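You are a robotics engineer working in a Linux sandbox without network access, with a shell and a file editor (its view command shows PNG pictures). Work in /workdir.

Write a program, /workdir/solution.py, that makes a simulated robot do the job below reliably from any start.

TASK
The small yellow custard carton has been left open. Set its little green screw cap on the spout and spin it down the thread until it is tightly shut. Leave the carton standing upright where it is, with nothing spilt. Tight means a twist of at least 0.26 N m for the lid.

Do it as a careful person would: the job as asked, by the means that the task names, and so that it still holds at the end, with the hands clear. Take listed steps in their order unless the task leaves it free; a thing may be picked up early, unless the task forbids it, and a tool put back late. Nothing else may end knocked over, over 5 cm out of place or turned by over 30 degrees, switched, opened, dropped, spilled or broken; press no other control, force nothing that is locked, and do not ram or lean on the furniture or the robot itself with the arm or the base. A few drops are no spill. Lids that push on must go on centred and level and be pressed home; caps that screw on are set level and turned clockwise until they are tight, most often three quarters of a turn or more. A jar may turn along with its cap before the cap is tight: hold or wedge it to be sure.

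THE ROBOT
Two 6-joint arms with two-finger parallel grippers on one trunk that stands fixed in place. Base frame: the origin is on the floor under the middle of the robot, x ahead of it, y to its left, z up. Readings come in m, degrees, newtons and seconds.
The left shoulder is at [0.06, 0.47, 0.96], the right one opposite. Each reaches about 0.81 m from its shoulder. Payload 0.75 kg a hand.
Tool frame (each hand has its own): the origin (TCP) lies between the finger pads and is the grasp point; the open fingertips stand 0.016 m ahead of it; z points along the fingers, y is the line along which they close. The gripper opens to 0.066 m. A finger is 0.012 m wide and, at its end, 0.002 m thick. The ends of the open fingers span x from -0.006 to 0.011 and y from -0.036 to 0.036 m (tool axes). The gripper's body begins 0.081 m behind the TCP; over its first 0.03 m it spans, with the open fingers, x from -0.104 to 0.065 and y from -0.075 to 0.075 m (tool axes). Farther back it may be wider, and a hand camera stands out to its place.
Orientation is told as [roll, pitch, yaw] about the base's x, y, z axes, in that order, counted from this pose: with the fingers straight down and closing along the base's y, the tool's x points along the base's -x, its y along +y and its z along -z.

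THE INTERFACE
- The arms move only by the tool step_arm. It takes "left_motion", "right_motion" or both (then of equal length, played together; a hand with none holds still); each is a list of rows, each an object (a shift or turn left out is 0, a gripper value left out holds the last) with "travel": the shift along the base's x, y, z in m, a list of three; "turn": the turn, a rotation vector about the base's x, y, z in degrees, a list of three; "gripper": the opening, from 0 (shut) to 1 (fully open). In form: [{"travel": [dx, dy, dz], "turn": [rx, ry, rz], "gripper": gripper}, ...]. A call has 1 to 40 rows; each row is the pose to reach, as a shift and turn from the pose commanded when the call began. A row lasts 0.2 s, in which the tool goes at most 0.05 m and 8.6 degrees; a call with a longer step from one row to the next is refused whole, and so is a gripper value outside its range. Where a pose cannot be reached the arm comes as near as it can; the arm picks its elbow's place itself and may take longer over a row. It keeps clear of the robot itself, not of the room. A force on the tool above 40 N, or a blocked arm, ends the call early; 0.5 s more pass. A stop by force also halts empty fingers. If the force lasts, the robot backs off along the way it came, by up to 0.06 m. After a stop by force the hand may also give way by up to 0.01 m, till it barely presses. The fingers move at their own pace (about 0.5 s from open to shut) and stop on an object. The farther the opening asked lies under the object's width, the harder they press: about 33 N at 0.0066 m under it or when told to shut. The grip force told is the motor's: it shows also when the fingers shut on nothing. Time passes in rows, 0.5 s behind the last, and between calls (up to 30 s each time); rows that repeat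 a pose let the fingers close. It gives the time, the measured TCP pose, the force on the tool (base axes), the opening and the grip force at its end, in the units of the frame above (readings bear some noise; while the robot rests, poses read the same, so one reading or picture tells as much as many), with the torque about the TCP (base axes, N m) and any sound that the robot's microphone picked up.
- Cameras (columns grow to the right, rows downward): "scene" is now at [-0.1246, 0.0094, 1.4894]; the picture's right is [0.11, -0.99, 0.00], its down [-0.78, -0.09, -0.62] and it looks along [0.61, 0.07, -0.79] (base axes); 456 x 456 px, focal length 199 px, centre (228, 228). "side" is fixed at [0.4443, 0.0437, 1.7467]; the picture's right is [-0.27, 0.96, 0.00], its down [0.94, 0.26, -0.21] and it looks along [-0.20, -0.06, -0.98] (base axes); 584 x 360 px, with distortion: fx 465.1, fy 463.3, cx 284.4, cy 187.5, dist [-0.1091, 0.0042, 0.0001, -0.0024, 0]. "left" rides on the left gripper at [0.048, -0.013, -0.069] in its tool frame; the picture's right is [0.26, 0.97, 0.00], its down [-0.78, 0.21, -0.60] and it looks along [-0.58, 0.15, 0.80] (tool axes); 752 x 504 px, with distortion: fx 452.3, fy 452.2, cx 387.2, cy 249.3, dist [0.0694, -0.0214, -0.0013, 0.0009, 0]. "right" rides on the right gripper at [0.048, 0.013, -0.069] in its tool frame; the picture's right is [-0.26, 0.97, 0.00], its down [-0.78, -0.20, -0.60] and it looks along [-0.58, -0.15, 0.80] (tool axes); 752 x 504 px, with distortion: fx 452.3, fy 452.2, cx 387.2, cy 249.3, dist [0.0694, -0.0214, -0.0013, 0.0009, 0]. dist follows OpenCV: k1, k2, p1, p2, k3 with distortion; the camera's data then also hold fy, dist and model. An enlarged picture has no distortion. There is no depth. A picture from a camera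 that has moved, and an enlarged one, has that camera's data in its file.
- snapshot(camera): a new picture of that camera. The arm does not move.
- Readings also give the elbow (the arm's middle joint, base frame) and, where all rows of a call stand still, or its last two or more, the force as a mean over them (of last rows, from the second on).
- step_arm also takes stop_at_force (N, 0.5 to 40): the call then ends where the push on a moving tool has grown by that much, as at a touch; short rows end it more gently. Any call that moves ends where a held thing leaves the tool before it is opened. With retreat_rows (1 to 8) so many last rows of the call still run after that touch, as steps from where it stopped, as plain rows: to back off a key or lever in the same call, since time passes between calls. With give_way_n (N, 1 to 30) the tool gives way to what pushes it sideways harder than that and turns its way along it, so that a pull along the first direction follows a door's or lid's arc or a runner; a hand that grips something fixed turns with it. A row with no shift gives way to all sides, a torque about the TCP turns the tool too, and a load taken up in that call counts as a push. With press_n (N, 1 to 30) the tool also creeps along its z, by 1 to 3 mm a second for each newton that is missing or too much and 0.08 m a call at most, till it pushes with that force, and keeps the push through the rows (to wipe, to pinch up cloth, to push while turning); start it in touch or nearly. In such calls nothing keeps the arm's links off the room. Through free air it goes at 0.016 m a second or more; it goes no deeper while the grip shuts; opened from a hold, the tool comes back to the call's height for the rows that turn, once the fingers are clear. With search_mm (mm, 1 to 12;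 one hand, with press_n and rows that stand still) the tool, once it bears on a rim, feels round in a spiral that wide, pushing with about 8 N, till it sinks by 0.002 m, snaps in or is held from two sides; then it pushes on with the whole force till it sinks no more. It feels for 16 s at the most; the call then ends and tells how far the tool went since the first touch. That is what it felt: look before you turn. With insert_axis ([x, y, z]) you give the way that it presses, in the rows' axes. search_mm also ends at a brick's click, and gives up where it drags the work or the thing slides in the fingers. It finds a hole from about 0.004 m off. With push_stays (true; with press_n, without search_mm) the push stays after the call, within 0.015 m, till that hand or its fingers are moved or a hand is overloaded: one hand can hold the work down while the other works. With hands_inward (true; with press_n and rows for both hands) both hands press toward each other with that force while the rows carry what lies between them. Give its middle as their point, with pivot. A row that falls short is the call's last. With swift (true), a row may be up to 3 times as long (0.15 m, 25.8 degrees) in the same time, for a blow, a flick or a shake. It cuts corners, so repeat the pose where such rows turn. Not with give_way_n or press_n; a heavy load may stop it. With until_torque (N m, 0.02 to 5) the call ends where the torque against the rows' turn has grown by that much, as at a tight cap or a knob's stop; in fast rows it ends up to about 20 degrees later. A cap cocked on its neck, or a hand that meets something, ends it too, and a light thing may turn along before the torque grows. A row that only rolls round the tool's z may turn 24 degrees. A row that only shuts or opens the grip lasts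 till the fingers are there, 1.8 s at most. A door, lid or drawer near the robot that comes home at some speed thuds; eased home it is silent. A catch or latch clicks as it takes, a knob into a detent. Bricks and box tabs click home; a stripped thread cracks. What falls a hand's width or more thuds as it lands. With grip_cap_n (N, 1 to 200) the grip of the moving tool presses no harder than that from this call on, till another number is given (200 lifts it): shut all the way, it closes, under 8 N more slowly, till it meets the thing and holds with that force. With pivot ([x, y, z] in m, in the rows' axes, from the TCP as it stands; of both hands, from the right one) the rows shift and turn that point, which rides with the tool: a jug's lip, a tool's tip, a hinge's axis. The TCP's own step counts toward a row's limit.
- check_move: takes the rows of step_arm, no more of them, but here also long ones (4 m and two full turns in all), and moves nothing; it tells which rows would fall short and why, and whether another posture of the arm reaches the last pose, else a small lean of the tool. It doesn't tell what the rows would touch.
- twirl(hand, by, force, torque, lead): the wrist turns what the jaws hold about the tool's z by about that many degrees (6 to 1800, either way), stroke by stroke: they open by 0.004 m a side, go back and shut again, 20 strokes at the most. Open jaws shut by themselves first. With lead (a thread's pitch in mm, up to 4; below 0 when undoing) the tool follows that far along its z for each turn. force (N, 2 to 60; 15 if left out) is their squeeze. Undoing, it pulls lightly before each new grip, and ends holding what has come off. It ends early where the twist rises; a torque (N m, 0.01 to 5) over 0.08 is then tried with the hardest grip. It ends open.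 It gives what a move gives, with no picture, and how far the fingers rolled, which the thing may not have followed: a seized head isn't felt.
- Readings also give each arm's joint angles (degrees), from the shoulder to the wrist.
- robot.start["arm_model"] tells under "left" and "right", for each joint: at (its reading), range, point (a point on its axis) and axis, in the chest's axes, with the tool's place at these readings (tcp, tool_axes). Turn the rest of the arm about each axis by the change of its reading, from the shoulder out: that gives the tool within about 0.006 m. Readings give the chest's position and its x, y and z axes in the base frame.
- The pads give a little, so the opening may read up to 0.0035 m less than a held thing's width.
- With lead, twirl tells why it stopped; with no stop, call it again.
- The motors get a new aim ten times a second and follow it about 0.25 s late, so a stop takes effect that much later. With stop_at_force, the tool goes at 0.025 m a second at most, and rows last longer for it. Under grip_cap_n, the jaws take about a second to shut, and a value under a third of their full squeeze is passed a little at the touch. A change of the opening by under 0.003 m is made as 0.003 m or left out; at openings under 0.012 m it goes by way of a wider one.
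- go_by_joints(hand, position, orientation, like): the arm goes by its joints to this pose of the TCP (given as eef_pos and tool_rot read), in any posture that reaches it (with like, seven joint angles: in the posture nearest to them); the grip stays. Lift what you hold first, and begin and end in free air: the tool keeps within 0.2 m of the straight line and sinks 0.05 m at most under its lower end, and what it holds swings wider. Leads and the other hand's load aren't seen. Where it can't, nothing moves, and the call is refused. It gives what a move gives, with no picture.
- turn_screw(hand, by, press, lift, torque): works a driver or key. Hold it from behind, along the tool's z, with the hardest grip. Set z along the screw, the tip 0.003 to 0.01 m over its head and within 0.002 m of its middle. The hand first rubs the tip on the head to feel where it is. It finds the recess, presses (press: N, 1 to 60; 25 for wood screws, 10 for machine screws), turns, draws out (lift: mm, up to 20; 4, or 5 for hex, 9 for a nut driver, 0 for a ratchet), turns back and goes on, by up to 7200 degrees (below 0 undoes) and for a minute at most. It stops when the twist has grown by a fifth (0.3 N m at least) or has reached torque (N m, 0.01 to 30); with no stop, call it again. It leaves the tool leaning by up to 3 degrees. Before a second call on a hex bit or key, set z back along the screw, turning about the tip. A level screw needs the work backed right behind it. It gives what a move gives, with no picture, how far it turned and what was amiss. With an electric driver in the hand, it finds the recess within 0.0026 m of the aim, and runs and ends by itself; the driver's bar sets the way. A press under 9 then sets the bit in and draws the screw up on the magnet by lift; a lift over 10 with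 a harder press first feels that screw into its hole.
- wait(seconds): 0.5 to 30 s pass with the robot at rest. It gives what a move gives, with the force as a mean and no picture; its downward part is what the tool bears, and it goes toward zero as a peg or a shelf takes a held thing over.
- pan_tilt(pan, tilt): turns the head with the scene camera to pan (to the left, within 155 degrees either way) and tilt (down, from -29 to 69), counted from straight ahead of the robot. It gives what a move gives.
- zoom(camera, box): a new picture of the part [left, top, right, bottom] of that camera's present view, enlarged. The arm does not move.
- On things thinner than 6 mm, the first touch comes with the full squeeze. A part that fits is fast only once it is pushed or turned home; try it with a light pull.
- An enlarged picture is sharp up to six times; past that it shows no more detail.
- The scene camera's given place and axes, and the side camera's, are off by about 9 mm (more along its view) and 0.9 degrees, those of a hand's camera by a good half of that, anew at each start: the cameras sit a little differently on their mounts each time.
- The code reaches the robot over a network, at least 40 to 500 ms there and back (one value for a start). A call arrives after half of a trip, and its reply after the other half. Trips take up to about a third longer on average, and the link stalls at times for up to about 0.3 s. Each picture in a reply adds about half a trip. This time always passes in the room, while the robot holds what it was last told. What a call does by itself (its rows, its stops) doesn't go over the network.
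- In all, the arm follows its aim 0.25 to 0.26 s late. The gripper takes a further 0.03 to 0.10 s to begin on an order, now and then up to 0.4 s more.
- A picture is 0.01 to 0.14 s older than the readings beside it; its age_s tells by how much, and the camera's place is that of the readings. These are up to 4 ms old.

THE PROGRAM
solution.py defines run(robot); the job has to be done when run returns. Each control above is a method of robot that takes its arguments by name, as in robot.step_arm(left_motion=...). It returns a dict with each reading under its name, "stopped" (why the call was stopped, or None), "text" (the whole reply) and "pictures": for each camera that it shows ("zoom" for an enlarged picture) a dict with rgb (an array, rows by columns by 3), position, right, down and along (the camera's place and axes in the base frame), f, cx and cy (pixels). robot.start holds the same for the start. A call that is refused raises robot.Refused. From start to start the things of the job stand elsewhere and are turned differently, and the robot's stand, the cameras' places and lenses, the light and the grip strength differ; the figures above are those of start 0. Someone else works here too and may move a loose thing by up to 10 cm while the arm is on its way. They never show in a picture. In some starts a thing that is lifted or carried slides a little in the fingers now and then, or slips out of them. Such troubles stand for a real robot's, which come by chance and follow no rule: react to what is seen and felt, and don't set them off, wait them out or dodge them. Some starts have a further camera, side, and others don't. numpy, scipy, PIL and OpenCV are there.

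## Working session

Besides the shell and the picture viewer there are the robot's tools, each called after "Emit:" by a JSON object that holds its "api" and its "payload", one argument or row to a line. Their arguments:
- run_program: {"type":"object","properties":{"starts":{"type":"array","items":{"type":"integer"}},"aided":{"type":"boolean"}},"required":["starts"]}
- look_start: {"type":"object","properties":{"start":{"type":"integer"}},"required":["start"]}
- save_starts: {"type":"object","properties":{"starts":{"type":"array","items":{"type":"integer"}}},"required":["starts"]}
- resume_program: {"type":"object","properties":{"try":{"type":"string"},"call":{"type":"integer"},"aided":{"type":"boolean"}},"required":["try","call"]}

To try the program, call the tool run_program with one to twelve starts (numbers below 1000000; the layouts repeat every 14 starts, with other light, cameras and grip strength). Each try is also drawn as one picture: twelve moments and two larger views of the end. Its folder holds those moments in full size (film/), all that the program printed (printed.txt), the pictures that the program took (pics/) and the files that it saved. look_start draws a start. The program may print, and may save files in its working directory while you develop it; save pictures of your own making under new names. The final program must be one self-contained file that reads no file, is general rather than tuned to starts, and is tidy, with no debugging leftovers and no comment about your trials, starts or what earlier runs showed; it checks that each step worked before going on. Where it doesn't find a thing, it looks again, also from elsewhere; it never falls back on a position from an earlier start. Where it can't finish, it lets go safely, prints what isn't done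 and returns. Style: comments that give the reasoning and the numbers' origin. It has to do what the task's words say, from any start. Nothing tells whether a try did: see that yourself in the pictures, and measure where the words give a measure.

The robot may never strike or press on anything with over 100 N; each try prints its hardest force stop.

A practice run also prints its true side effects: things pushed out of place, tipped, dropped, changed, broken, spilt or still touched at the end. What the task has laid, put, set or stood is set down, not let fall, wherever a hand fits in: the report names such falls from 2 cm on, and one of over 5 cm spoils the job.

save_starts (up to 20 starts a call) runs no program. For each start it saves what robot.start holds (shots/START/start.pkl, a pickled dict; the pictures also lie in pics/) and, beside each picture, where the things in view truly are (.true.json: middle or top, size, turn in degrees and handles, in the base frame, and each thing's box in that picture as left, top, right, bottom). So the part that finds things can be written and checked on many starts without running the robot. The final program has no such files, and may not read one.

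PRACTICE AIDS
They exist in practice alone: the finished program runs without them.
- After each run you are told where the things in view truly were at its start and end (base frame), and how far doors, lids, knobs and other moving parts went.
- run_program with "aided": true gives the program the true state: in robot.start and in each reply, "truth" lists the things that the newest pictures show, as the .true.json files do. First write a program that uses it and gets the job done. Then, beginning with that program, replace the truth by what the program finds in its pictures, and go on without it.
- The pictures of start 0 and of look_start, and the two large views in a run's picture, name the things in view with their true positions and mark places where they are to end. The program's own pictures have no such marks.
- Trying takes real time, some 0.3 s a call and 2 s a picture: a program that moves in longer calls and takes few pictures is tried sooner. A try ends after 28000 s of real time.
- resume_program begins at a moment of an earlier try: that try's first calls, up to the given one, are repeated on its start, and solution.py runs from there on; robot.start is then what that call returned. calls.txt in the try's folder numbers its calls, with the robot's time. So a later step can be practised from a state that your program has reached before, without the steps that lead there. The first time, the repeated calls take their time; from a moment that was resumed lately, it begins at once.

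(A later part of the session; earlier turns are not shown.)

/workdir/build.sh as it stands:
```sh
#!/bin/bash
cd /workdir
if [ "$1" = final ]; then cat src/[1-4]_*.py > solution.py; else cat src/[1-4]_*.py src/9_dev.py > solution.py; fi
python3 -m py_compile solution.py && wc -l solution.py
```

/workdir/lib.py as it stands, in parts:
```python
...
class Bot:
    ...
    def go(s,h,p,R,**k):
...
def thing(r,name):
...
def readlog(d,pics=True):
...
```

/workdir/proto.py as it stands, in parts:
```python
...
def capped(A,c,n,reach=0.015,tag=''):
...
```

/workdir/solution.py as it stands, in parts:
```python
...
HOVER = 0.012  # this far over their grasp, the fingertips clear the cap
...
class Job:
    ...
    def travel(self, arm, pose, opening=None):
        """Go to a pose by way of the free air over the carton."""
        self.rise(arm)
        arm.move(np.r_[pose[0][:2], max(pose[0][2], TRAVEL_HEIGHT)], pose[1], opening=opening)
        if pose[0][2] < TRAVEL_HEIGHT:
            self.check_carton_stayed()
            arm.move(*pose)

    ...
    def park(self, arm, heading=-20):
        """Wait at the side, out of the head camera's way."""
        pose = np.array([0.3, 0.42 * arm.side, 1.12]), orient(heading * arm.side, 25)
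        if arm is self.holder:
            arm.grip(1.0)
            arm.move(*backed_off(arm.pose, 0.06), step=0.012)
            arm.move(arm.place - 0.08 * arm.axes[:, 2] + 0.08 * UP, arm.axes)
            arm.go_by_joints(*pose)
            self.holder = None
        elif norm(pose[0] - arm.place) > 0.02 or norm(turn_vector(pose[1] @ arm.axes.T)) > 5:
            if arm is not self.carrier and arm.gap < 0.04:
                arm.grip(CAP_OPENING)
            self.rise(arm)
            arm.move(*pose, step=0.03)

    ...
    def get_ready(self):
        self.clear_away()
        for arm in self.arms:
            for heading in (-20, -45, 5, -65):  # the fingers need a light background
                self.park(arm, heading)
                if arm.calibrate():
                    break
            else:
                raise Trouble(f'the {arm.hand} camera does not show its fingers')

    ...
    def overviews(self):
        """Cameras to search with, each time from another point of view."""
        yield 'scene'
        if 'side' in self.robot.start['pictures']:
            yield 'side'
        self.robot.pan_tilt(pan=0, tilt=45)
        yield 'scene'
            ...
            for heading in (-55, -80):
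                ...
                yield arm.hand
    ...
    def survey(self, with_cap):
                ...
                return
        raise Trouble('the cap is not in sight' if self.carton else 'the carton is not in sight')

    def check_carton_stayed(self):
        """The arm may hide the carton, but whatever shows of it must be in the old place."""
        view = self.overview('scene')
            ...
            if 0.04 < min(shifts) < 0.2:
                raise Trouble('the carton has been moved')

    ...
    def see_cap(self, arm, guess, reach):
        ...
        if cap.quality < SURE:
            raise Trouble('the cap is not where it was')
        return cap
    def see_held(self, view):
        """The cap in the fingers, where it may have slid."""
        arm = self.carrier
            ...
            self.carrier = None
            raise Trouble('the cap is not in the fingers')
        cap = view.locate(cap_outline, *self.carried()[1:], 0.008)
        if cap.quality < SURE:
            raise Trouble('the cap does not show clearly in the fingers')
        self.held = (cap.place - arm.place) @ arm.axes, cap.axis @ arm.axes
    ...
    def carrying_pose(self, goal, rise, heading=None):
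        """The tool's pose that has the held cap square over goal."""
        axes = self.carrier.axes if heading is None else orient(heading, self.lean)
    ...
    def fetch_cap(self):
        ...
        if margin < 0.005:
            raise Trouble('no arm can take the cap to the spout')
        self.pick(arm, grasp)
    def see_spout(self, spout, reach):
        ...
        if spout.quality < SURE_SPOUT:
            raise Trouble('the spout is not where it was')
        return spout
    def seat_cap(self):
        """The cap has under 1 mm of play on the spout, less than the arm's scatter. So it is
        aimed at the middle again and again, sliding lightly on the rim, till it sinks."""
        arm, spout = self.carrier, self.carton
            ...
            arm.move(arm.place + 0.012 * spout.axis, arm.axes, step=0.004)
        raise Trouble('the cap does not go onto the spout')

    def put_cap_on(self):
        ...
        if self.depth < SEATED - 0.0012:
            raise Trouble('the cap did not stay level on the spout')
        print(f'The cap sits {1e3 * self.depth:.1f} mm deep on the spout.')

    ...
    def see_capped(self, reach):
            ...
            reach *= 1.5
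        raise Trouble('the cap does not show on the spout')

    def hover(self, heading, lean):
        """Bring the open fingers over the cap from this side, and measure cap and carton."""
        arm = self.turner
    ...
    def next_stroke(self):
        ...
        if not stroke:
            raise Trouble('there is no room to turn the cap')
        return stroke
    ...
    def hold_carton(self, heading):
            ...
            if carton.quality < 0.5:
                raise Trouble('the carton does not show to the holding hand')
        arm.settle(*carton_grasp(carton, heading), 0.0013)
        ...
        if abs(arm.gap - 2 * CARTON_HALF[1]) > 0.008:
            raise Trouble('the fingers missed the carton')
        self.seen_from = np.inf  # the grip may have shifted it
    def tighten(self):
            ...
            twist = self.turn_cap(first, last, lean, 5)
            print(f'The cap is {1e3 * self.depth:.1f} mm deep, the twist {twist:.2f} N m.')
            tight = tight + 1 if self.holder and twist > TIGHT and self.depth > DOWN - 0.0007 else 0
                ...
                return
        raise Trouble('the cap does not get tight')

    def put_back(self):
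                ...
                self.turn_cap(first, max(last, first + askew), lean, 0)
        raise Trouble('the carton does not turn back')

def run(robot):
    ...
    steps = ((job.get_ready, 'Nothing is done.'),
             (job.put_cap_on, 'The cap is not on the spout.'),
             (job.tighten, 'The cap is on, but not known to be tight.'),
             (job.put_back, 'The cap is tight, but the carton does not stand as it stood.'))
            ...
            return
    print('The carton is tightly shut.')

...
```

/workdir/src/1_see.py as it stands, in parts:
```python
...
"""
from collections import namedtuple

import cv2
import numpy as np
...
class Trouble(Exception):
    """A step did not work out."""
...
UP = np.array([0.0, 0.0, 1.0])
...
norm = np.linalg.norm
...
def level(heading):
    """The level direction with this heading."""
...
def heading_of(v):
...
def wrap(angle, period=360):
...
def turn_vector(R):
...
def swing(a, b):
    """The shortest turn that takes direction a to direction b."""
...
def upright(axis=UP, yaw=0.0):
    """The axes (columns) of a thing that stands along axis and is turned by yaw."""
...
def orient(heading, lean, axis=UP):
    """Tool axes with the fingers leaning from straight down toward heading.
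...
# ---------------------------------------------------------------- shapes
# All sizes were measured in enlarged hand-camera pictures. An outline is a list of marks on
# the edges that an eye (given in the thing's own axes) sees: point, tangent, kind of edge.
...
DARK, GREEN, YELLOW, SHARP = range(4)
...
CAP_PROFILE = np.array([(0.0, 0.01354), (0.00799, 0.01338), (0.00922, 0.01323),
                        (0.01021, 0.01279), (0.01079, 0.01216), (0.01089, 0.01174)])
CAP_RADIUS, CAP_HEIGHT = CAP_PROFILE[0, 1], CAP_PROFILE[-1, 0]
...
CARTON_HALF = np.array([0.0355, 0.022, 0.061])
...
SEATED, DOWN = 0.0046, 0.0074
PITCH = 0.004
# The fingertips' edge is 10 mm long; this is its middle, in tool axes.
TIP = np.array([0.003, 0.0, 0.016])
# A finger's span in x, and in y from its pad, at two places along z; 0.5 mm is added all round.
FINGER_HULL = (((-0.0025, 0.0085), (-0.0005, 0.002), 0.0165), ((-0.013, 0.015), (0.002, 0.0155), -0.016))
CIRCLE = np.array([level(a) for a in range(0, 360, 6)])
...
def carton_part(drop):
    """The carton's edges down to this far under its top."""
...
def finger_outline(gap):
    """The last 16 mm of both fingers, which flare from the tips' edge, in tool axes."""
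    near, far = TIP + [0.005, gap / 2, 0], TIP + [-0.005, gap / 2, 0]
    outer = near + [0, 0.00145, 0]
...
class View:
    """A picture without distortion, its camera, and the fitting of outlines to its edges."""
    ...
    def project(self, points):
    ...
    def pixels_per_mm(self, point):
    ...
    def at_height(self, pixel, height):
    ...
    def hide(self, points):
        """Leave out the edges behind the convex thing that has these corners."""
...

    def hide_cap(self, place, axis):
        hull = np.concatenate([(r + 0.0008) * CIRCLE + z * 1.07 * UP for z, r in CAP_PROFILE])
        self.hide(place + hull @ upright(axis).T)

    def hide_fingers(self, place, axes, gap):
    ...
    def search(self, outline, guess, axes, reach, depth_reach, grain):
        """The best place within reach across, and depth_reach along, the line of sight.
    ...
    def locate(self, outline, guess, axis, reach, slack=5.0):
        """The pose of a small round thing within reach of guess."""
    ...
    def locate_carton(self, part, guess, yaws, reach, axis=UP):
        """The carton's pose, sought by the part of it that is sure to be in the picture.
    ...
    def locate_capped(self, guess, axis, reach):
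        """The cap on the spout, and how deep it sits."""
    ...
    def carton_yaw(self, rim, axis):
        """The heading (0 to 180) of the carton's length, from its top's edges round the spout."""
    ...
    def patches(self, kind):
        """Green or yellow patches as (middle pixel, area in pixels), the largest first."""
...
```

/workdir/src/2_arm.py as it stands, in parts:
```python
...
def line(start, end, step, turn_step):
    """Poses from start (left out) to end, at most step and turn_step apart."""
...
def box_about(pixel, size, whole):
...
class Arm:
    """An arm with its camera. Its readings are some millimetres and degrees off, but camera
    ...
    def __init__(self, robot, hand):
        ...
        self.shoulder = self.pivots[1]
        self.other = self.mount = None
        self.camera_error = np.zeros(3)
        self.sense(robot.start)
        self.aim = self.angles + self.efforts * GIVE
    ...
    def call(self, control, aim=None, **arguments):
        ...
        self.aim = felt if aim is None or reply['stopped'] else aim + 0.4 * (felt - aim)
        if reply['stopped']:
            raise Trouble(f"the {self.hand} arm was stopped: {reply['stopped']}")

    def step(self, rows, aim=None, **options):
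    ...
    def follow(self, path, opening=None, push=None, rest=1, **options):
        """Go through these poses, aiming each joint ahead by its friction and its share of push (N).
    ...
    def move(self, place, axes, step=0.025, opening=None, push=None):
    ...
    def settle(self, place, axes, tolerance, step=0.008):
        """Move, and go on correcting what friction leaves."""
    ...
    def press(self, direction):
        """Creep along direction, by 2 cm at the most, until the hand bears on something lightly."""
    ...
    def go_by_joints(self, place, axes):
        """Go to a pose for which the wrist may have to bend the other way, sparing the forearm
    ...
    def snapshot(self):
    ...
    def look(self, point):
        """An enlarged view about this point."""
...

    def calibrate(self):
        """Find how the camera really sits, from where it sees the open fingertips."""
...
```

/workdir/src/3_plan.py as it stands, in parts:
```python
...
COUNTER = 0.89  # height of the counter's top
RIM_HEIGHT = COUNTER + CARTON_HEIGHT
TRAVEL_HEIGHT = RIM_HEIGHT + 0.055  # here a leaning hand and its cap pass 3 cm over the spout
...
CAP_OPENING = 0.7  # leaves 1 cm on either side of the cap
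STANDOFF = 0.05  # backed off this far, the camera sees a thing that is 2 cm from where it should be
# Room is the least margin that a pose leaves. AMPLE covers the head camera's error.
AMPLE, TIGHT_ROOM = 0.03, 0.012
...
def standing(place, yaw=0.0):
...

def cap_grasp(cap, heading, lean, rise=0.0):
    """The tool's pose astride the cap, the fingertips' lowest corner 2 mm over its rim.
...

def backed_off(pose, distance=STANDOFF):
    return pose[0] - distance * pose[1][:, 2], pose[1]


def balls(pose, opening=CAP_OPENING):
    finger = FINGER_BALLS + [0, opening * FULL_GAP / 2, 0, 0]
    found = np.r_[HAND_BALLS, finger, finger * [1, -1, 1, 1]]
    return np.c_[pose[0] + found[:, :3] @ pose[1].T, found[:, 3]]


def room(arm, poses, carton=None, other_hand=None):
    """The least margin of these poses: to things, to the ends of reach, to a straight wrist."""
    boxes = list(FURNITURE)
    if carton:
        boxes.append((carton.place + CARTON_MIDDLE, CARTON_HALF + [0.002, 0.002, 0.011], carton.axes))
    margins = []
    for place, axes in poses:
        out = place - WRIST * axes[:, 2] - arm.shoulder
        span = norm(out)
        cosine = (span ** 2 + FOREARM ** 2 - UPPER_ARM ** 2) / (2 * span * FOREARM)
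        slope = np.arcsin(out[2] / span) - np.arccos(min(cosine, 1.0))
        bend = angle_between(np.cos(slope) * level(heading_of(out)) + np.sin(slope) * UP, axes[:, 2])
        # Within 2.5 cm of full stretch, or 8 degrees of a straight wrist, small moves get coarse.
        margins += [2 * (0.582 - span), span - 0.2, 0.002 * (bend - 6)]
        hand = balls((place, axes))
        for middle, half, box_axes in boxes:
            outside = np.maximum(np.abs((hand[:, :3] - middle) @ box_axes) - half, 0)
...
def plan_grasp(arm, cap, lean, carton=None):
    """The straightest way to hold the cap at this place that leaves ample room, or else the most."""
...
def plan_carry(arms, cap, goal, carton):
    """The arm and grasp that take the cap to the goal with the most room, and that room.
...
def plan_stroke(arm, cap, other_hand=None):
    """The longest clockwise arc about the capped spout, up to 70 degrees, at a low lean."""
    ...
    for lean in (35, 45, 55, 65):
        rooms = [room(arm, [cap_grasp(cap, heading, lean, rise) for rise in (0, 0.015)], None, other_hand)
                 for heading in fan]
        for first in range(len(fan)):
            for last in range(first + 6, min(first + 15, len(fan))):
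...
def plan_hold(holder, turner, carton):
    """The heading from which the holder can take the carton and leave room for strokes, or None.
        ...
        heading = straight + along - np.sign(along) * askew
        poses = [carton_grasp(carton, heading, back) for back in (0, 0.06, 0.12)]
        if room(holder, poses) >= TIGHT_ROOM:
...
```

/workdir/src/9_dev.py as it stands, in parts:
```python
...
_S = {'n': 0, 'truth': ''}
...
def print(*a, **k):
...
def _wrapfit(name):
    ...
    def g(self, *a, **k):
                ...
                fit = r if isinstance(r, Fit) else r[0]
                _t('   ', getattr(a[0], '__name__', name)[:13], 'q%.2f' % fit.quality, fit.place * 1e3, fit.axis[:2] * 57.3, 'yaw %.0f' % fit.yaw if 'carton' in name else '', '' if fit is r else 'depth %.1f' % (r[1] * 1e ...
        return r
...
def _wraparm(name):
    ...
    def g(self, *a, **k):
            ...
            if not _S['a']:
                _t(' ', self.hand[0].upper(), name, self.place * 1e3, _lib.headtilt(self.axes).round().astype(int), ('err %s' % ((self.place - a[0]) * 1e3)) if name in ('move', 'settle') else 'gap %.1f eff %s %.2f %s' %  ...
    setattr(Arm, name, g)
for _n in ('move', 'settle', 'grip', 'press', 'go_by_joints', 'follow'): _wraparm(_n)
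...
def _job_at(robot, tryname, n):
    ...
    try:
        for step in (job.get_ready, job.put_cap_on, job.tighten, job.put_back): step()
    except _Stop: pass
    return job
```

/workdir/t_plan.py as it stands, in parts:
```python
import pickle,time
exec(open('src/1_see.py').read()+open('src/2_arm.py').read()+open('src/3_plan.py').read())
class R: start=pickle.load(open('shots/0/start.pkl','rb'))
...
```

View /workdir/v/a.png

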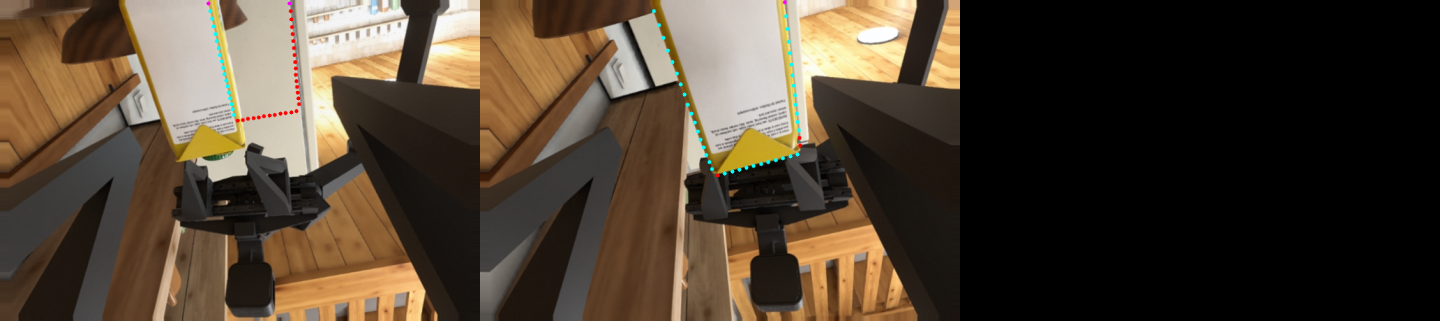

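```bash
cd /workdir && python3 - <<'E'
s=open('src/3_plan.py').read()
old=s[s.index("def cap_grasp("):s.index("def balls(")]
new='''def backed_off(pose, distance=STANDOFF):
    return pose[0] - distance * pose[1][:, 2], pose[1]


def cap_grasp(cap, heading, lean, rise=0.0):
    """The tool's pose astride the cap, the fingertips' lowest corner 2 mm over its rim.

    The tips reach 4 mm past its axis, for on their very ends the cap slips at half the twist.
    To rise, the hand backs off along the fingers, which keeps the cap in its picture.
    """
    axes, slant = orient(heading, lean, cap.axis), np.radians(lean)
    tip = upright(cap.axis) @ (0.004 * level(heading) + (0.002 + TIP_HALF * np.sin(slant)) * UP)
    return backed_off((cap.place + tip - axes @ TIP, axes), rise / np.cos(slant))


def carton_grasp(carton, heading, back=0.0):
    """The tool's pose astride the carton's width, all but level, 3 cm under its top.

    That is as high as the fingers fit under the other hand, and the camera clears the counter.
    Farther back the hand points down more, to see more of the carton.
    """
    place = upright(carton.axis) @ (-0.033 * UP - (0.024 + back) * level(heading))
    return carton.place + place, orient(heading, 88 - 110 * back, carton.axis)


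'''
s=s.replace(old,new)
s=s.replace("STANDOFF = 0.05  # backed off this far, the camera sees a thing that is 2 cm from where it should be\n",
 "STANDOFF = 0.05  # from this far back the camera sees a thing that is 2 cm out of its place\nHOVER = 0.012  # this far over their grasp, the fingertips clear the cap\n")
s=s.replace("""        rooms = [room(arm, [cap_grasp(cap, heading, lean, rise) for rise in (0, 0.015)], None, other_hand)
                 for heading in fan]
""","""        rooms = [room(arm, [cap_grasp(cap, heading, lean, rise) for rise in (0, HOVER)],
                      other_hand=other_hand) for heading in fan]
""")
s=s.replace("for back in (0, 0.06, 0.12)]","for back in (0, 0.05, 0.11)]")
open('src/3_plan.py','w').write(s)

s=open('src/1_see.py').read()
s=s.replace('''# The fingertips' edge is 10 mm long; this is its middle, in tool axes.
TIP = np.array([0.003, 0.0, 0.016])
''','''# The middle of the fingertips' edge in tool axes, and half its length.
TIP, TIP_HALF = np.array([0.003, 0.0, 0.016]), 0.005
''').replace("TIP + [0.005, gap / 2, 0], TIP + [-0.005, gap / 2, 0]","TIP + [TIP_HALF, gap / 2, 0], TIP + [-TIP_HALF, gap / 2, 0]")
open('src/1_see.py','w').write(s)

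s=open('src/2_arm.py').read()
s=s.replace('''        if reply['stopped']:
            raise Trouble(f"the {self.hand} arm was stopped: {reply['stopped']}")
''','''        self.stalled = 'torque grew' in (reply['stopped'] or '')
        if reply['stopped'] and not self.stalled:
            raise Trouble(f"the {self.hand} arm was stopped: {reply['stopped']}")
''')
s=s.replace('''        self.other = self.mount = None
''','''        self.other = self.mount = None
        self.stalled = False  # whether its last move ended at the torque asked for
''')
s=s.replace('''    def calibrate(self):''','''    def looks(self, point, reach):
        """Views of a point, each with how far round it to search. The picture ends 2 cm under
        the fingers' line, so each further one is taken from a step back."""
        for tries in range(3):
            if tries:
                self.move(self.place - 0.012 * level(heading_of(self.axes[:, 2])), self.axes, 0.006)
            yield self.look(point), reach + 0.008 * tries

    def calibrate(self):''')
open('src/2_arm.py','w').write(s)
E
cat > src/4_job.py <<'E'


# ---------------------------------------------------------------- the job

# A fit is believed from this quality on, which lies between what true and false fits reach.
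# Less of the white spout shows than of the cap, and less again with the cap on it.
SURE_CAP, SURE_SPOUT, SURE_CAPPED, SURE_CARTON = 0.55, 0.45, 0.35, 0.5
# The pictures tell the cap's depth to 0.5 mm.
ON_THREAD, SNUG = SEATED - 0.0012, DOWN - 0.0007
TWIST = 0.35  # N m: a third over the 0.26 asked for, and under what makes the fingers slip


def in_work_area(place):
    return 0.25 < place[0] < 0.72 and abs(place[1]) < 0.5


def holds_cap(arm):
    return abs(arm.gap - 2 * CAP_RADIUS) < 0.004


class Job:
    def __init__(self, robot):
        self.robot = robot
        left, right = self.arms = [Arm(robot, 'left'), Arm(robot, 'right')]
        left.other, right.other = right, left
        self.carton = self.cap = None  # as the last survey found them
        self.carrier = self.held = self.lean = None  # the arm with the loose cap, and how it has it
        self.turner = self.holder = None  # the arms that are at the cap and at the carton
        self.capped = self.depth = self.yaw = None  # as the turning hand last saw them
        self.seen_from = np.inf  # and from which heading
        self.home = None  # the carton before any stroke, as that hand saw it
        self.seated = self.tight = False

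    # ------------------------------------------------------------ getting about

    def travel(self, arm, pose, opening=None):
        """Go to a pose by way of the free air over the carton."""
        self.rise(arm)
        arm.move(np.r_[pose[0][:2], max(pose[0][2], TRAVEL_HEIGHT)], pose[1], opening=opening)
        if pose[0][2] < TRAVEL_HEIGHT:
            self.check_carton_stayed()
            arm.move(*pose)

    def rise(self, arm):
        if arm.place[2] < TRAVEL_HEIGHT - 0.015:
            arm.move(*backed_off(arm.pose), step=0.012)
        if arm.place[2] < TRAVEL_HEIGHT - 0.015:
            arm.move(np.r_[arm.place[:2], TRAVEL_HEIGHT], arm.axes)

    def park(self, arm, heading=-20):
        """Wait at the side, out of the head camera's way."""
        pose = np.array([0.3, 0.42 * arm.side, 1.12]), orient(heading * arm.side, 25)
        if arm is self.holder:
            arm.grip(1.0)
            arm.move(*backed_off(arm.pose, 0.06), step=0.012)
            arm.move(arm.place - 0.08 * arm.axes[:, 2] + 0.08 * UP, arm.axes)
            arm.go_by_joints(*pose)
            self.holder = None
        elif norm(pose[0] - arm.place) > 0.02 or norm(turn_vector(pose[1] @ arm.axes.T)) > 5:
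            if arm is not self.carrier and arm.gap < 0.04:
                arm.grip(CAP_OPENING)
            self.rise(arm)
            arm.move(*pose, step=0.03)

    def clear_away(self):
        self.turner = None
        for arm in sorted(self.arms, key=lambda arm: arm is self.holder):
            self.park(arm)

    def get_ready(self):
        self.clear_away()
        for arm in self.arms:
            for heading in (-20, -45, 5, -65):  # the fingers need a light background
                self.park(arm, heading)
                if arm.calibrate():
                    break
            else:
                raise Trouble(f'the {arm.hand} camera does not show its fingers')

    # ------------------------------------------------------------ finding things

    def overview(self, camera):
        return View(self.robot.snapshot(camera=camera)['pictures'][camera])

    def overviews(self):
        """Cameras to search with, each time from another point of view."""
        yield 'scene'
        if 'side' in self.robot.start['pictures']:
            yield 'side'
        self.robot.pan_tilt(pan=0, tilt=45)
        yield 'scene'
        for arm in self.arms:  # from the sides, the hands see behind the carton
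            for heading in (-55, -80):
                arm.move(np.array([0.42, 0.3 * arm.side, 1.11]), orient(heading * arm.side, 15))
                yield arm.hand
            self.park(arm)

    def enlarged(self, camera, view, place):
        """A view of the 28 cm about a place."""
        size = np.minimum(np.full(2, int(280 * view.pixels_per_mm(place))), view.size)
        box = box_about(view.project(place), size, view.size)
        return View(self.robot.zoom(camera=camera, box=box)['pictures']['zoom'])

    def find_carton(self, camera, view):
        tried = []
        for pixel, _ in view.patches(YELLOW):
            middle = view.at_height(pixel, RIM_HEIGHT - 0.04)
            if in_work_area(middle) and len(tried) < 3 and all(norm(middle - t) > 0.06 for t in tried):
                tried.append(middle)
                close = self.enlarged(camera, view, middle)
                fit = close.locate_carton(carton_outline, middle + 0.04 * UP, range(0, 180, 12), 0.06)
                if fit.quality > SURE_CARTON:  # at this range, height tells distance better than size
                    return standing(close.at_height(close.project(fit.place), RIM_HEIGHT), fit.yaw)
        return None

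    def find_cap(self, view):
        for pixel, area in view.patches(GREEN):
            height = RIM_HEIGHT - DOWN  # it may be on the carton
            if norm((view.at_height(pixel, height) - self.carton.place)[:2]) > 0.04:
                height = COUNTER
            place = view.at_height(pixel, height + CAP_HEIGHT / 2)
            if in_work_area(place) and area < (50 * view.pixels_per_mm(place)) ** 2:
                return standing(place - CAP_HEIGHT / 2 * UP)
        return None

    def survey(self, with_cap):
        self.clear_away()
        self.carton = self.cap = None
        for camera in self.overviews():
            view = self.overview(camera)
            self.carton = self.carton or self.find_carton(camera, view)
            if self.carton and with_cap:
                self.cap = self.find_cap(view)
            if self.carton and (self.cap or not with_cap):
                return
        raise Trouble('the cap is not in sight' if self.carton else 'the carton is not in sight')

    def check_carton_stayed(self):
        """The arm may hide the carton, but whatever shows of it must be in the old place."""
        view = self.overview('scene')
        for pixel, _ in view.patches(YELLOW)[:1]:
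            shifts = [norm((view.at_height(pixel, height) - self.carton.place)[:2])
                      for height in np.linspace(COUNTER, RIM_HEIGHT, 8)]
            if 0.04 < min(shifts) < 0.2:
                raise Trouble('the carton has been moved')

    # ------------------------------------------------------------ setting the cap on

    def see_cap(self, arm, guess, reach):
        for view, reach in arm.looks(guess.place, reach):
            cap = view.locate(cap_outline, guess.place, guess.axis, reach)
            if cap.quality > SURE_CAP:
                return cap
        raise Trouble('the cap is not where it was')

    def take_cap(self, arm, cap, heading, lean):
        """From hovering, get the fingers round the cap to within 2 mm, and shut them."""
        for _ in range(5):
            arm.settle(*cap_grasp(cap, heading, lean), 0.0013)
            cap = cap._replace(place=self.see_cap(arm, cap, 0.008).place)
            if norm(cap_grasp(cap, heading, lean)[0] - arm.place) < 0.002:
                arm.grip(0.0)
                if holds_cap(arm):
                    return cap
                break
        raise Trouble('the fingers do not get hold of the cap')

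    def carried(self):
        """The place and axis of the cap in the fingers."""
        place, axes = self.carrier.pose
        return place + axes @ self.held[0], axes @ self.held[1]

    def note_held(self, cap):
        self.held = (cap.place - self.carrier.place) @ self.carrier.axes, cap.axis @ self.carrier.axes

    def see_held(self, view):
        """The cap in the fingers, where it may have slid."""
        if not holds_cap(self.carrier):
            raise Trouble('the cap is not in the fingers')
        cap = view.locate(cap_outline, *self.carried(), 0.008)
        if cap.quality < SURE_CAP:
            raise Trouble('the cap does not show clearly in the fingers')
        self.note_held(cap)
        return cap

    def pick(self, arm, grasp):
        _, heading, lean = grasp
        self.travel(arm, backed_off(cap_grasp(self.cap, heading, lean)), CAP_OPENING)
        cap = self.see_cap(arm, self.cap, 0.035)
        arm.settle(*cap_grasp(cap, heading, lean, HOVER), 0.003, step=0.012)
        cap = self.take_cap(arm, self.see_cap(arm, cap, 0.012), heading, lean)
        self.carrier, self.lean = arm, lean
        self.note_held(cap)
        arm.move(arm.place + 0.015 * UP, arm.axes, step=0.008)
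        self.see_held(arm.look(self.carried()[0]))

    def carrying_pose(self, goal, rise, heading=None):
        """The tool's pose that has the held cap square over goal."""
        axes = self.carrier.axes if heading is None else orient(heading, self.lean)
        axes = swing(axes @ self.held[1], goal.axis) @ axes
        return goal.place + rise * goal.axis - axes @ self.held[0], axes

    def set_down(self, spot):
        arm = self.carrier
        heading = plan_grasp(arm, spot, self.lean, self.carton).heading
        self.travel(arm, backed_off(self.carrying_pose(spot, 0.0, heading)))
        arm.settle(*self.carrying_pose(spot, 0.014), 0.003, step=0.012)
        for _ in range(2):
            arm.press(-UP)
        arm.grip(CAP_OPENING)
        self.carrier = None

    def free_spots(self):
        """Places on the counter before and beside the carton, 4 cm or more from its edge."""
        spots = [np.r_[self.carton.place[:2], COUNTER] + distance * level(heading)
                 for distance in (0.14, 0.18) for heading in (180, 210, 150, 240, 120, 270)]
        return [standing(spot) for spot in spots if spot[0] > 0.345 and abs(spot[1]) < 0.25]

    def fetch_cap(self):
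        margin, arm, grasp = plan_carry(self.arms, self.cap, self.carton, self.carton)
        if margin < 0.02:
            # The arm that reaches the spout finds the carton in its way: bring the cap round first.
            plans = [(plan_carry(self.arms, self.cap, spot, self.carton),
                      plan_carry(self.arms, spot, self.carton, self.carton)[0], spot)
                     for spot in self.free_spots()]
            there, onward, spot = max(plans, key=lambda plan: min(plan[0][0], plan[1]))
            if min(there[0], onward) > margin + 0.005:
                self.pick(*there[1:])
                self.set_down(spot)
                self.survey(with_cap=True)
                margin, arm, grasp = plan_carry(self.arms, self.cap, self.carton, self.carton)
        if margin < 0.005:
            raise Trouble('no arm can take the cap to the spout')
        self.pick(arm, grasp)

    def see_spout(self, guess, reach):
        for view, reach in self.carrier.looks((guess.place + self.carried()[0]) / 2, reach):
            view.hide_cap(self.see_held(view))
            spout = view.locate(spout_outline, guess.place, guess.axis, reach)
            if spout.quality > SURE_SPOUT:
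                return spout
        raise Trouble('the spout is not where it was')

    def seat_cap(self):
        """The cap has under 1 mm of play on the spout, less than the arm's scatter. So it is
        aimed at the middle again and again, sliding lightly on the rim, till it sinks."""
        arm, spout = self.carrier, self.carton
        heading = plan_grasp(arm, spout, self.lean).heading
        self.travel(arm, backed_off(self.carrying_pose(spout, 0.0, heading)))
        spout = self.see_spout(spout, 0.035)
        arm.move(*self.carrying_pose(spout, 0.016), step=0.012)
        for _ in range(5):
            spout = self.see_spout(spout, 0.012)
            arm.settle(*self.carrying_pose(spout, 0.007), 0.0015)
            spout = self.see_spout(spout, 0.008)
            arm.settle(*self.carrying_pose(spout, 0.003), 0.001)
            seat = self.carrying_pose(spout, -SEATED)
            for _ in range(6):
                arm.move(*seat, step=0.002, push=-1.0 * spout.axis)
                sunk = (arm.place - seat[0]) @ spout.axis < 0.001
                if sunk:
                    break
            # A cap that has caught the thread would lift the carton, so in doubt it is let go.
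            place, axis = self.carried()
            cap, depth = arm.look(place).locate_capped(place, axis, 0.006)
            if depth > ON_THREAD if cap.quality > SURE_SPOUT else sunk:
                arm.grip(CAP_OPENING)
                self.carrier, self.turner, self.capped = None, arm, spout._replace(place=place)
                self.hover(heading, self.lean)
                return
            arm.move(arm.place + 0.012 * spout.axis, arm.axes, step=0.004)
        raise Trouble('the cap does not go onto the spout')

    def cap_is_on(self):
        """Whether the cap that the survey found sits on the thread already."""
        if self.cap.place[2] < RIM_HEIGHT - 0.03:
            return False
        try:
            self.come_to_cap()
        except Trouble:
            self.survey(with_cap=True)
            return False
        return self.depth > ON_THREAD

    def put_cap_on(self):
        if self.carrier and not holds_cap(self.carrier):
            self.carrier = None
        self.survey(with_cap=not self.carrier)
        if not self.carrier and not self.cap_is_on():
            self.fetch_cap()
        if self.carrier:
            self.seat_cap()
        if self.depth < ON_THREAD:
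            raise Trouble('the cap did not stay level on the spout')
        self.seated = True
        print(f'The cap sits {1e3 * self.depth:.1f} mm deep on the spout.')

    # ------------------------------------------------------------ screwing it down

    def see_capped(self, reach):
        for view, reach in self.turner.looks(self.capped.place, reach):
            cap, depth = view.locate_capped(self.capped.place, self.capped.axis, reach)
            if cap.quality > SURE_CAPPED:
                self.capped, self.depth = cap, depth
                return view
        raise Trouble('the cap does not show on the spout')

    def hover(self, heading, lean):
        """Bring the open fingers over the cap from this side, and measure cap and carton."""
        arm = self.turner
        low = (cap_grasp(self.capped, heading, lean, HOVER)[0] - arm.place) @ self.capped.axis
        if low > 0.005:
            arm.move(arm.place + low * self.capped.axis, arm.axes, step=0.006)
        arm.settle(*cap_grasp(self.capped, heading, lean, HOVER), 0.004)
        view = self.see_capped(0.014)
        cap = self.capped
        view.hide_cap(cap)
        yaw = view.carton_yaw(cap.place + self.depth * cap.axis, cap.axis)
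        self.yaw = yaw if self.yaw is None else self.yaw + wrap(yaw - self.yaw, 180)
        self.seen_from = heading
        return cap

    def carton_seen(self):
        return standing(self.capped.place + self.depth * UP, self.yaw)

    def nearer_arm(self):
        return min(self.arms, key=lambda arm: norm(self.carton.place - arm.shoulder))

    def come_to_cap(self):
        """Bring the nearer arm over the capped spout that the last survey found."""
        self.turner, self.capped = self.nearer_arm(), self.carton
        lean = self.next_stroke().lean
        heading = plan_grasp(self.turner, self.capped, lean).heading
        self.travel(self.turner, backed_off(cap_grasp(self.capped, heading, lean)), CAP_OPENING)
        self.see_capped(0.035)
        self.hover(heading, lean)

    def be_at_cap(self):
        if self.turner is not self.nearer_arm():
            before = self.carton_seen()
            self.survey(with_cap=False)
            self.come_to_cap()
            now = self.carton_seen()
            if self.home and norm(now.place - before.place) > 0.03:  # someone has given it a new place
                self.home = standing(now.place, self.home.yaw + wrap(now.yaw - before.yaw, 180))
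        self.home = self.home or self.carton_seen()

    def next_stroke(self):
        stroke = plan_stroke(self.turner, self.capped, self.holder and balls(self.holder.pose, 1.0))
        if not stroke:
            raise Trouble('there is no room to turn the cap')
        return stroke

    def turn_cap(self, first, last, lean, press=5):
        """One stroke from heading first to heading last, pressing (N) to follow the thread.
        Tells whether it stalled at the full twist.

        The arm's error changes with the heading, so the cap is measured from both ends of the arc.
        """
        arm = self.turner
        end = self.capped if abs(self.seen_from - last) < 8 else self.hover(last, lean)
        start = self.take_cap(arm, self.hover(first, lean), first, lean)
        if not self.holder and self.depth > SNUG:
            # A free carton wanders as it turns. Up to 1 cm a stroke it can be led back without tipping.
            stray = (self.home.place - end.place) * [1, 1, 0]
            end = end._replace(place=end.place + stray * min(1, 0.008 / (norm(stray) + 1e-9)))
        axes = upright(start.axis)
        frames = line((start.place, axes), (end.place, upright(end.axis, last - first)), 1, 4)
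        grip = (arm.place - start.place) @ axes, axes.T @ arm.axes
        arm.follow([(place + R @ grip[0], R @ grip[1]) for place, R in frames],
                   push=-press * start.axis, rest=2, until_torque=TWIST)
        stalled = arm.stalled
        arm.follow([arm.pose], rest=0)  # or the hand would drop as the fingers open
        arm.grip(CAP_OPENING)
        self.capped = end
        self.hover(last, lean)
        return stalled

    def turn_into_reach(self):
        """The heading from which the other hand can hold the carton. Where there is none yet,
        screw on without it: once the cap is snug, the carton turns along."""
        for _ in range(10):
            carton = self.carton_seen()
            for needed in range(0, 180, 10):
                turned = standing(carton.place, carton.yaw - needed)
                heading = plan_hold(self.turner.other, self.turner, turned)
                if heading is not None:
                    break
            else:
                raise Trouble('the other hand does not reach the carton')
            if not needed:
                return heading
            first, last, lean = self.next_stroke()
            loose = 360 * max(SNUG - self.depth, 0) / PITCH
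            self.turn_cap(min(first, last + loose + needed + 15), last, lean)
        raise Trouble('the carton does not turn to where it can be held')

    def hold_carton(self, heading):
        arm, carton = self.turner.other, self.carton_seen()
        first, last, lean = plan_stroke(self.turner, carton, balls(carton_grasp(carton, heading), 1.0))
        self.hover(last if self.turner.side > 0 else first, lean)  # as far from that hand as can be
        arm.grip(1.0)
        place, axes = carton_grasp(carton, heading, 0.15)
        self.holder = arm
        arm.go_by_joints(place + 0.08 * UP, axes)
        # A level hand truly lies up to 5 cm and 8 degrees from its readings, so it comes in by sight.
        for back, reach in ((0.11, 0.07), (0.05, 0.025), (0.0, 0.012)):
            for lower in (0.0, 0.008, -0.008):
                place, axes = carton_grasp(carton, heading, back)
                arm.settle(place - lower * UP, axes, 0.003, step=0.012)
                fit = arm.snapshot().locate_carton(carton_part(0.04), carton.place, [carton.yaw],
                                                   reach, carton.axis)
                if fit.quality > SURE_CARTON:
                    carton = fit
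                    break
            else:
                raise Trouble('the carton does not show to the holding hand')
        arm.settle(*carton_grasp(carton, heading), 0.0013)
        arm.grip(0.0, force=20)  # enough for twice the twist, and easy on the card
        if abs(arm.gap - 2 * CARTON_HALF[1]) > 0.008:
            raise Trouble('the fingers missed the carton')
        self.seen_from = np.inf  # the grip may have shifted it

    def tighten(self):
        """The cap is tight when it is down, and two strokes in a row stall with the carton held."""
        self.be_at_cap()
        self.hold_carton(self.turn_into_reach())
        held_at, stalls = self.yaw, 0
        for _ in range(12):
            first, last, lean = self.next_stroke()
            stalled = self.turn_cap(min(first, last + 40) if stalls else first, last, lean)
            print(f'The cap is {1e3 * self.depth:.1f} mm deep'
                  + (f' and stands a twist of {TWIST} N m.' if stalled else '.'))
            if abs(self.yaw - held_at) > 25:
                raise Trouble('the carton turns in the fingers')
            stalls = stalls + 1 if stalled and self.depth > SNUG else 0
            if stalls == 2:
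                self.tight = True
                return
        raise Trouble('the cap does not get tight')

    def put_back(self):
        """Let go of the carton and turn it back by its cap, which takes a tenth of the cap's twist."""
        if self.holder and self.turner:
            self.park(self.holder)
        self.be_at_cap()
        for _ in range(6):
            first, last, lean = self.next_stroke()
            askew = self.home.yaw - self.yaw
            if abs(askew) < 10:  # the arm's own error makes up to 7 degrees
                return
            if askew > 0:
                self.turn_cap(max(last, first - askew), first, lean, press=0)
            else:
                self.turn_cap(first, max(last, first + askew), lean, press=0)
        raise Trouble('the carton does not turn back')

    # ------------------------------------------------------------ the whole

    def work(self):
        """Do the steps that are left."""
        if not all(arm.mount for arm in self.arms):
            self.get_ready()
        if not self.seated:
            self.put_cap_on()
        if not self.tight:
            self.tighten()
        self.leave()

    def leave(self):
        if self.carrier and holds_cap(self.carrier):
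            self.survey(with_cap=False)
            self.set_down(max(self.free_spots(), key=lambda spot: plan_grasp(
                self.carrier, spot, self.lean, self.carton).room))
        if self.home:
            self.put_back()
        self.clear_away()

    def attempt(self, step, tries):
        for _ in range(tries):
            try:
                step()
                return True
            except (Trouble, self.robot.Refused) as trouble:
                print(f'Trouble: {trouble}.')
                self.turner = None  # whatever comes next begins with a fresh look
        return False


def run(robot):
    job = Job(robot)
    if job.attempt(job.work, 6):
        print('The carton is tightly shut.')
        return
    if not job.attempt(job.leave, 1):
        job.attempt(job.clear_away, 2)
        print('Not done: things may not stand as they stood.')
    if not job.tight:
        print('Not done: the cap is', 'not known to be tight.' if job.seated else 'not on the spout.')
E
python3 - <<'E'
s=open('/workdir/src/1_see.py').read()
s=s.replace('''    def hide_cap(self, place, axis):
        hull = np.concatenate([(r + 0.0008) * CIRCLE + z * 1.07 * UP for z, r in CAP_PROFILE])
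        self.hide(place + hull @ upright(axis).T)
''','''    def hide_cap(self, cap):
        hull = np.concatenate([(r + 0.0008) * CIRCLE + z * 1.07 * UP for z, r in CAP_PROFILE])
        self.hide(cap.place + hull @ cap.axes.T)
''')
open('/workdir/src/1_see.py','w').write(s)
s=open('/workdir/src/9_dev.py').read()
s=s.replace("""        for step in (job.get_ready, job.put_cap_on, job.tighten, job.put_back): step()
""","""        job.attempt(job.work, 6)
""")
s=s.replace("('' if fit is r","('' if fit is r").replace("getattr(a[0], '__name__', name)[:13]","(a[0].__name__ if name == 'locate' else name)[:13]")
s=s.replace("_S['truth']))\n    setattr(Arm","('STALL ' if self.stalled else '') + _S['truth']))\n    setattr(Arm")
open('/workdir/src/9_dev.py','w').write(s)
E
./build.sh && python3 t_plan.py
```

```text
1353 solution.py
0 0.030 left pick -16 lean 45 put -46 stroke -11 -81 35 HHHHHHHHHHHHH..... 163 None 0.1 0.9
1 0.026 right pick 6 lean 45 put 43 stroke 68 -2 55 ........HHHHHHHHHH 173 None 0.2 1.4
2 0.030 left pick -26 lean 45 put -44 stroke -9 -79 35 HHHHHHHHHHHH...... 89 (89, array([ -9., -79.,  35.])) 0.1 1.0
3 0.030 left pick -58 lean 45 put -41 stroke -6 -76 35 .HHHHHHHHHHH...... 117 None 0.1 0.8
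4 0.030 left pick -36 lean 40 put -43 stroke -8 -78 35 HHHHHHHHHHHH...... 98 (98, array([ -8., -78.,  35.])) 0.1 0.9
5 0.030 left pick -58 lean 45 put -39 stroke -4 -74 35 ..HHHHHHHHH....... 127 None 0.1 0.7
6 0.030 left pick -46 lean 35 put -43 stroke -8 -78 35 HHHHHHHHHHHH...... 132 None 0.1 0.8
7 0.030 left pick -53 lean 35 put -40 stroke -5 -75 35 ..HHHHHHHHHH...... 179 None 0.1 0.7
8 0.030 left pick -58 lean 45 put -37 stroke -2 -72 35 ...HHHHHHHH....... 7 None 0.1 0.6
9 0.024 left pick -70 lean 45 put 4 stroke 19 -51 55 ..HHHHHHHH........ 98 None 0.1 0.6
10 0.012 left pick -10 lean 45 put -42 stroke -7 -77 35 .HHHHHHHHHHH...... 57 (57, array([-17., -87.,  35.])) 0.2 1.0
11 0.030 left pick -53 lean 35 put -39 stroke -4 -74 35 ..HHHHHHHHH....... 176 None 0.1 0.7
12 0.030 right pick 50 lean 35 put 57 stroke -15 -85 35 HHHHHHHHHHHHHH...H 164 (-6, array([ -45., -115.,   35.])) 0.1 1.2
13 0.030 left pick -58 lean 45 put -33 stroke 32 -38 45 ...HHHHHH......... 40 (40, array([-23., -93.,  55.])) 0.1 0.7
```

```bash
cd /workdir && python3 - <<'E'
s=open('src/4_job.py').read()
old=s[s.index("        try:\n            self.come_to_cap()"):s.index("    def put_cap_on")]
new='''        with suppress(Trouble):
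            self.come_to_cap()
            if self.depth > ON_THREAD:
                return True
        self.survey(with_cap=True)
        return False

'''
open('src/4_job.py','w').write(s.replace(old,new))
s=open('src/1_see.py').read()
open('src/1_see.py','w').write(s.replace("from collections import namedtuple\n","from collections import namedtuple\nfrom contextlib import suppress\n"))
E
./build.sh; cat > sumry.py <<'E'
"""one-line summaries from the dev traces"""
import sys,glob,re,lib,numpy as np
for d in sorted(glob.glob('runs/%s_*'%sys.argv[1])):
    L=lib.readlog(d,False); t=0; rel=None; c0=None; worst=0; tilt=0
    for n,k,r in L:
        a,b=lib.thing(r,'lid'),lib.thing(r,'custard carton')
        if b:
            c0=c0 or b; c1=b; worst=max(worst,np.linalg.norm(np.subtract(b['centre'],c0['centre']))); tilt=max(tilt,b['tilt'])
        if a and b and a['centre'][2]<1.0255 and a['centre'][2]>1.01 and np.linalg.norm(np.subtract(a['centre'],b['centre'])[:2])<0.012:
            x=a['yaw']-b['yaw']; t+=0 if rel is None else (rel-x+180)%360-180; rel=x
    T=open(d+'/trace.txt').read()
    q={k:sorted(float(x) for x in re.findall(k+r'\w* q(\d\.\d+)',T)) for k in('cap_outl','spout','locate_capped','locate_carton')}
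    print(d[5:],'calls',len(L),'turned',t,'carton moved %.0f (max %.0f) yaw %.0f tilt %d'%(1e3*np.linalg.norm(np.subtract(c1['centre'],c0['centre'])),1e3*worst,(c1['yaw']-c0['yaw']+180)%360-180,tilt),'strokes',T.count('== turn_cap'),'minq',[v[:2] for v in q.values()],'grip',max(r['left_gripper_force'] for n,k,r in L if 'left_gripper_force' in r),re.findall(r'(\d+) >>> Trouble: (.{0,50})',T))
E
```

```text
1354 solution.py
```

Emit:
{"api": "run_program", "payload": {
  "starts": [1,9,8,13],
  "aided": true
}}

```text
start 1: the program ran to its end; ended at 356 s after 219 calls; force stops 0; side effects: none; picture: runs/023_start1/film.png
truly, at the start (base frame, m): custard carton middle [0.527, -0.032, 0.956], turned 173.0 degrees; lid middle [0.46, -0.05, 0.895], turned 90.0 degrees; mug middle [0.659, 0.063, 1.294], turned -122.0 degrees; mug middle [0.66, 0.232, 1.294], turned -129.0 degrees
truly, at the end (base frame, m): custard carton middle [0.527, -0.044, 0.956], turned 169.0 degrees; fruit bowl middle [0.6, 0.5, 0.932], turned 90.0 degrees; mug middle [0.663, 0.395, 1.294], turned -120.0 degrees; mug middle [0.66, 0.232, 1.294], turned -129.0 degrees
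truly, parts that move: dresser top drawer slides from 0 (shut) to 300 (open) mm: 0 at the start, 0 to 0 on the way, 0 at the end; dresser third drawer slides from 0 (shut) to 300 (open) mm: 0 at the start, 0 to 0 on the way, 0 at the end
Trouble: the left camera does not show its fingers.
The cap sits 4.6 mm deep on the spout.
The cap is 5.7 mm deep.
The cap is 6.7 mm deep.
The cap is 6.7 mm deep.
The cap is 7.2 mm deep.
The cap is 7.5 mm deep.
The cap is 7.5 mm deep and stands a twist of 0.35 N m.
The cap is 7.9 mm deep and stands a twist of 0.35 N m.
The carton is tightly shut.

start 9: the program ran to its end; ended at 283 s after 120 calls; force stops 0; side effects: none; picture: runs/023_start9/film.png
truly, at the start (base frame, m): custard carton middle [0.544, 0.113, 0.956], turned -82.0 degrees; lid middle [0.41, 0.05, 0.895], turned 90.0 degrees; mug middle [0.609, 0.163, 1.294], turned -122.0 degrees; mug middle [0.61, 0.332, 1.294], turned -129.0 degrees; apple middle [0.66, 0.2, 0.92], turned 90.0 degrees; soup bowl middle [0.664, -0.007, 1.281], turned -89.0 degrees; mug middle [0.613, 0.495, 1.294], turned -120.0 degrees; apple middle [0.66, 0.1, 0.92], turned 140.0 degrees; apple middle [0.66, -0.1, 0.92], turned -120.0 degrees; soup bowl middle [0.668, -0.208, 1.281], turned -90.0 degrees; apple middle [0.66, 0.0, 0.923], turned -170.0 degrees
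truly, at the end (base frame, m): custard carton middle [0.544, 0.113, 0.956], turned -82.0 degrees; mug middle [0.61, 0.332, 1.294], turned -129.0 degrees; mug middle [0.613, 0.495, 1.294], turned -120.0 degrees; fruit bowl middle [0.55, 0.6, 0.932], turned 90.0 degrees; lid middle [0.544, 0.113, 1.024], turned 159.0 degrees; mug middle [0.609, 0.163, 1.294], turned -122.0 degrees
truly, parts that move: dresser top drawer slides from 0 (shut) to 300 (open) mm: 0 at the start, 0 to 0 on the way, 0 at the end; dresser third drawer slides from 0 (shut) to 300 (open) mm: 0 at the start, 0 to 0 on the way, 0 at the end
The cap sits 4.6 mm deep on the spout.
Trouble: the cap does not show on the spout.
Trouble: the cap does not show on the spout.
Trouble: the cap does not show on the spout.
Trouble: the cap does not show on the spout.
Trouble: the cap does not show on the spout.
Trouble: the cap does not show on the spout.
Trouble: the cap does not show on the spout.
Not done: things may not stand as they stood.
Not done: the cap is not known to be tight.

start 8: the program ran to its end; ended at 273 s after 181 calls; force stops 0; side effects: none; picture: runs/023_start8/film.png
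truly, at the start (base frame, m): custard carton middle [0.426, 0.192, 0.956], turned -173.0 degrees; lid middle [0.41, -0.1, 0.895], turned 90.0 degrees; mug middle [0.61, 0.182, 1.294], turned -129.0 degrees; mug middle [0.609, 0.013, 1.294], turned -122.0 degrees; mug middle [0.613, 0.345, 1.294], turned -120.0 degrees; fruit bowl middle [0.55, 0.45, 0.932], turned 90.0 degrees; soup bowl middle [0.665, -0.157, 1.281], turned -89.0 degrees; apple middle [0.66, -0.05, 0.92], turned 140.0 degrees; apple middle [0.66, -0.15, 0.923], turned -170.0 degrees; apple middle [0.66, 0.05, 0.92], turned 90.0 degrees
truly, at the end (base frame, m): custard carton middle [0.427, 0.193, 0.956], turned -173.0 degrees; lid middle [0.427, 0.193, 1.021], turned -157.0 degrees; fruit bowl middle [0.55, 0.45, 0.932], turned 90.0 degrees; mug middle [0.613, 0.345, 1.294], turned -120.0 degrees; soup bowl middle [0.668, -0.358, 1.281], turned -90.0 degrees; mug middle [0.61, 0.182, 1.294], turned -129.0 degrees; dresser top drawer middle [0.482, -0.342, 0.739], slid to 0.0 (shut 0.0, open 0.3); cake plate middle [0.681, 0.573, 1.26], turned -81.0 degrees; cake plate middle [0.681, 0.573, 1.269], turned -58.0 degrees; cake plate middle [0.681, 0.573, 1.279], turned -35.0 degrees; cake plate middle [0.681, 0.573, 1.288], turned -12.0 degrees; apple middle [0.66, -0.25, 0.92], turned -120.0 degrees; cake plate middle [0.681, 0.573, 1.297], turned 11.0 degrees
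truly, parts that move: dresser top drawer slides from 0 (shut) to 300 (open) mm: 0 at the start, 0 to 0 on the way, 0 at the end; dresser third drawer slides from 0 (shut) to 300 (open) mm: 0 at the start, 0 to 0 on the way, 0 at the end
The cap sits 4.6 mm deep on the spout.
The cap is 7.5 mm deep and stands a twist of 0.35 N m.
The cap is 7.6 mm deep and stands a twist of 0.35 N m.
The carton is tightly shut.

start 13: the program ran to its end; ended at 264 s after 141 calls; force stops 0; side effects: none; picture: runs/023_start13/film.png
truly, at the start (base frame, m): custard carton middle [0.528, 0.161, 0.956], turned 40.0 degrees; lid middle [0.41, -0.1, 0.895], turned 90.0 degrees; mug middle [0.609, 0.013, 1.294], turned -122.0 degrees; soup bowl middle [0.665, -0.157, 1.281], turned -89.0 degrees; apple middle [0.66, -0.05, 0.92], turned 140.0 degrees; apple middle [0.66, -0.15, 0.923], turned -170.0 degrees; fruit bowl middle [0.55, 0.45, 0.932], turned 90.0 degrees
truly, at the end (base frame, m): custard carton middle [0.529, 0.162, 0.956], turned 46.0 degrees; fruit bowl middle [0.55, 0.45, 0.932], turned 90.0 degrees; lid middle [0.529, 0.162, 1.021], turned -116.0 degrees; mug middle [0.613, 0.345, 1.294], turned -120.0 degrees; soup bowl middle [0.668, -0.358, 1.281], turned -90.0 degrees; mug middle [0.61, 0.182, 1.294], turned -129.0 degrees; dresser top drawer middle [0.482, -0.342, 0.739], slid to 0.0 (shut 0.0, open 0.3); cake plate middle [0.681, 0.573, 1.26], turned -81.0 degrees; cake plate middle [0.681, 0.573, 1.269], turned -58.0 degrees; cake plate middle [0.681, 0.573, 1.279], turned -35.0 degrees; cake plate middle [0.681, 0.573, 1.288], turned -12.0 degrees; apple middle [0.66, -0.25, 0.92], turned -120.0 degrees; cake plate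 middle [0.681, 0.573, 1.297], turned 11.0 degrees
truly, parts that move: dresser top drawer slides from 0 (shut) to 300 (open) mm: 0 at the start, 0 to 0 on the way, 0 at the end; dresser third drawer slides from 0 (shut) to 300 (open) mm: 0 at the start, 0 to 0 on the way, 0 at the end
The cap sits 4.5 mm deep on the spout.
The cap is 5.4 mm deep.
The cap is 6.0 mm deep.
The cap is 7.4 mm deep.
The cap is 7.5 mm deep.
The cap is 7.5 mm deep and stands a twist of 0.35 N m.
The cap is 7.4 mm deep and stands a twist of 0.35 N m.
The carton is tightly shut.
```

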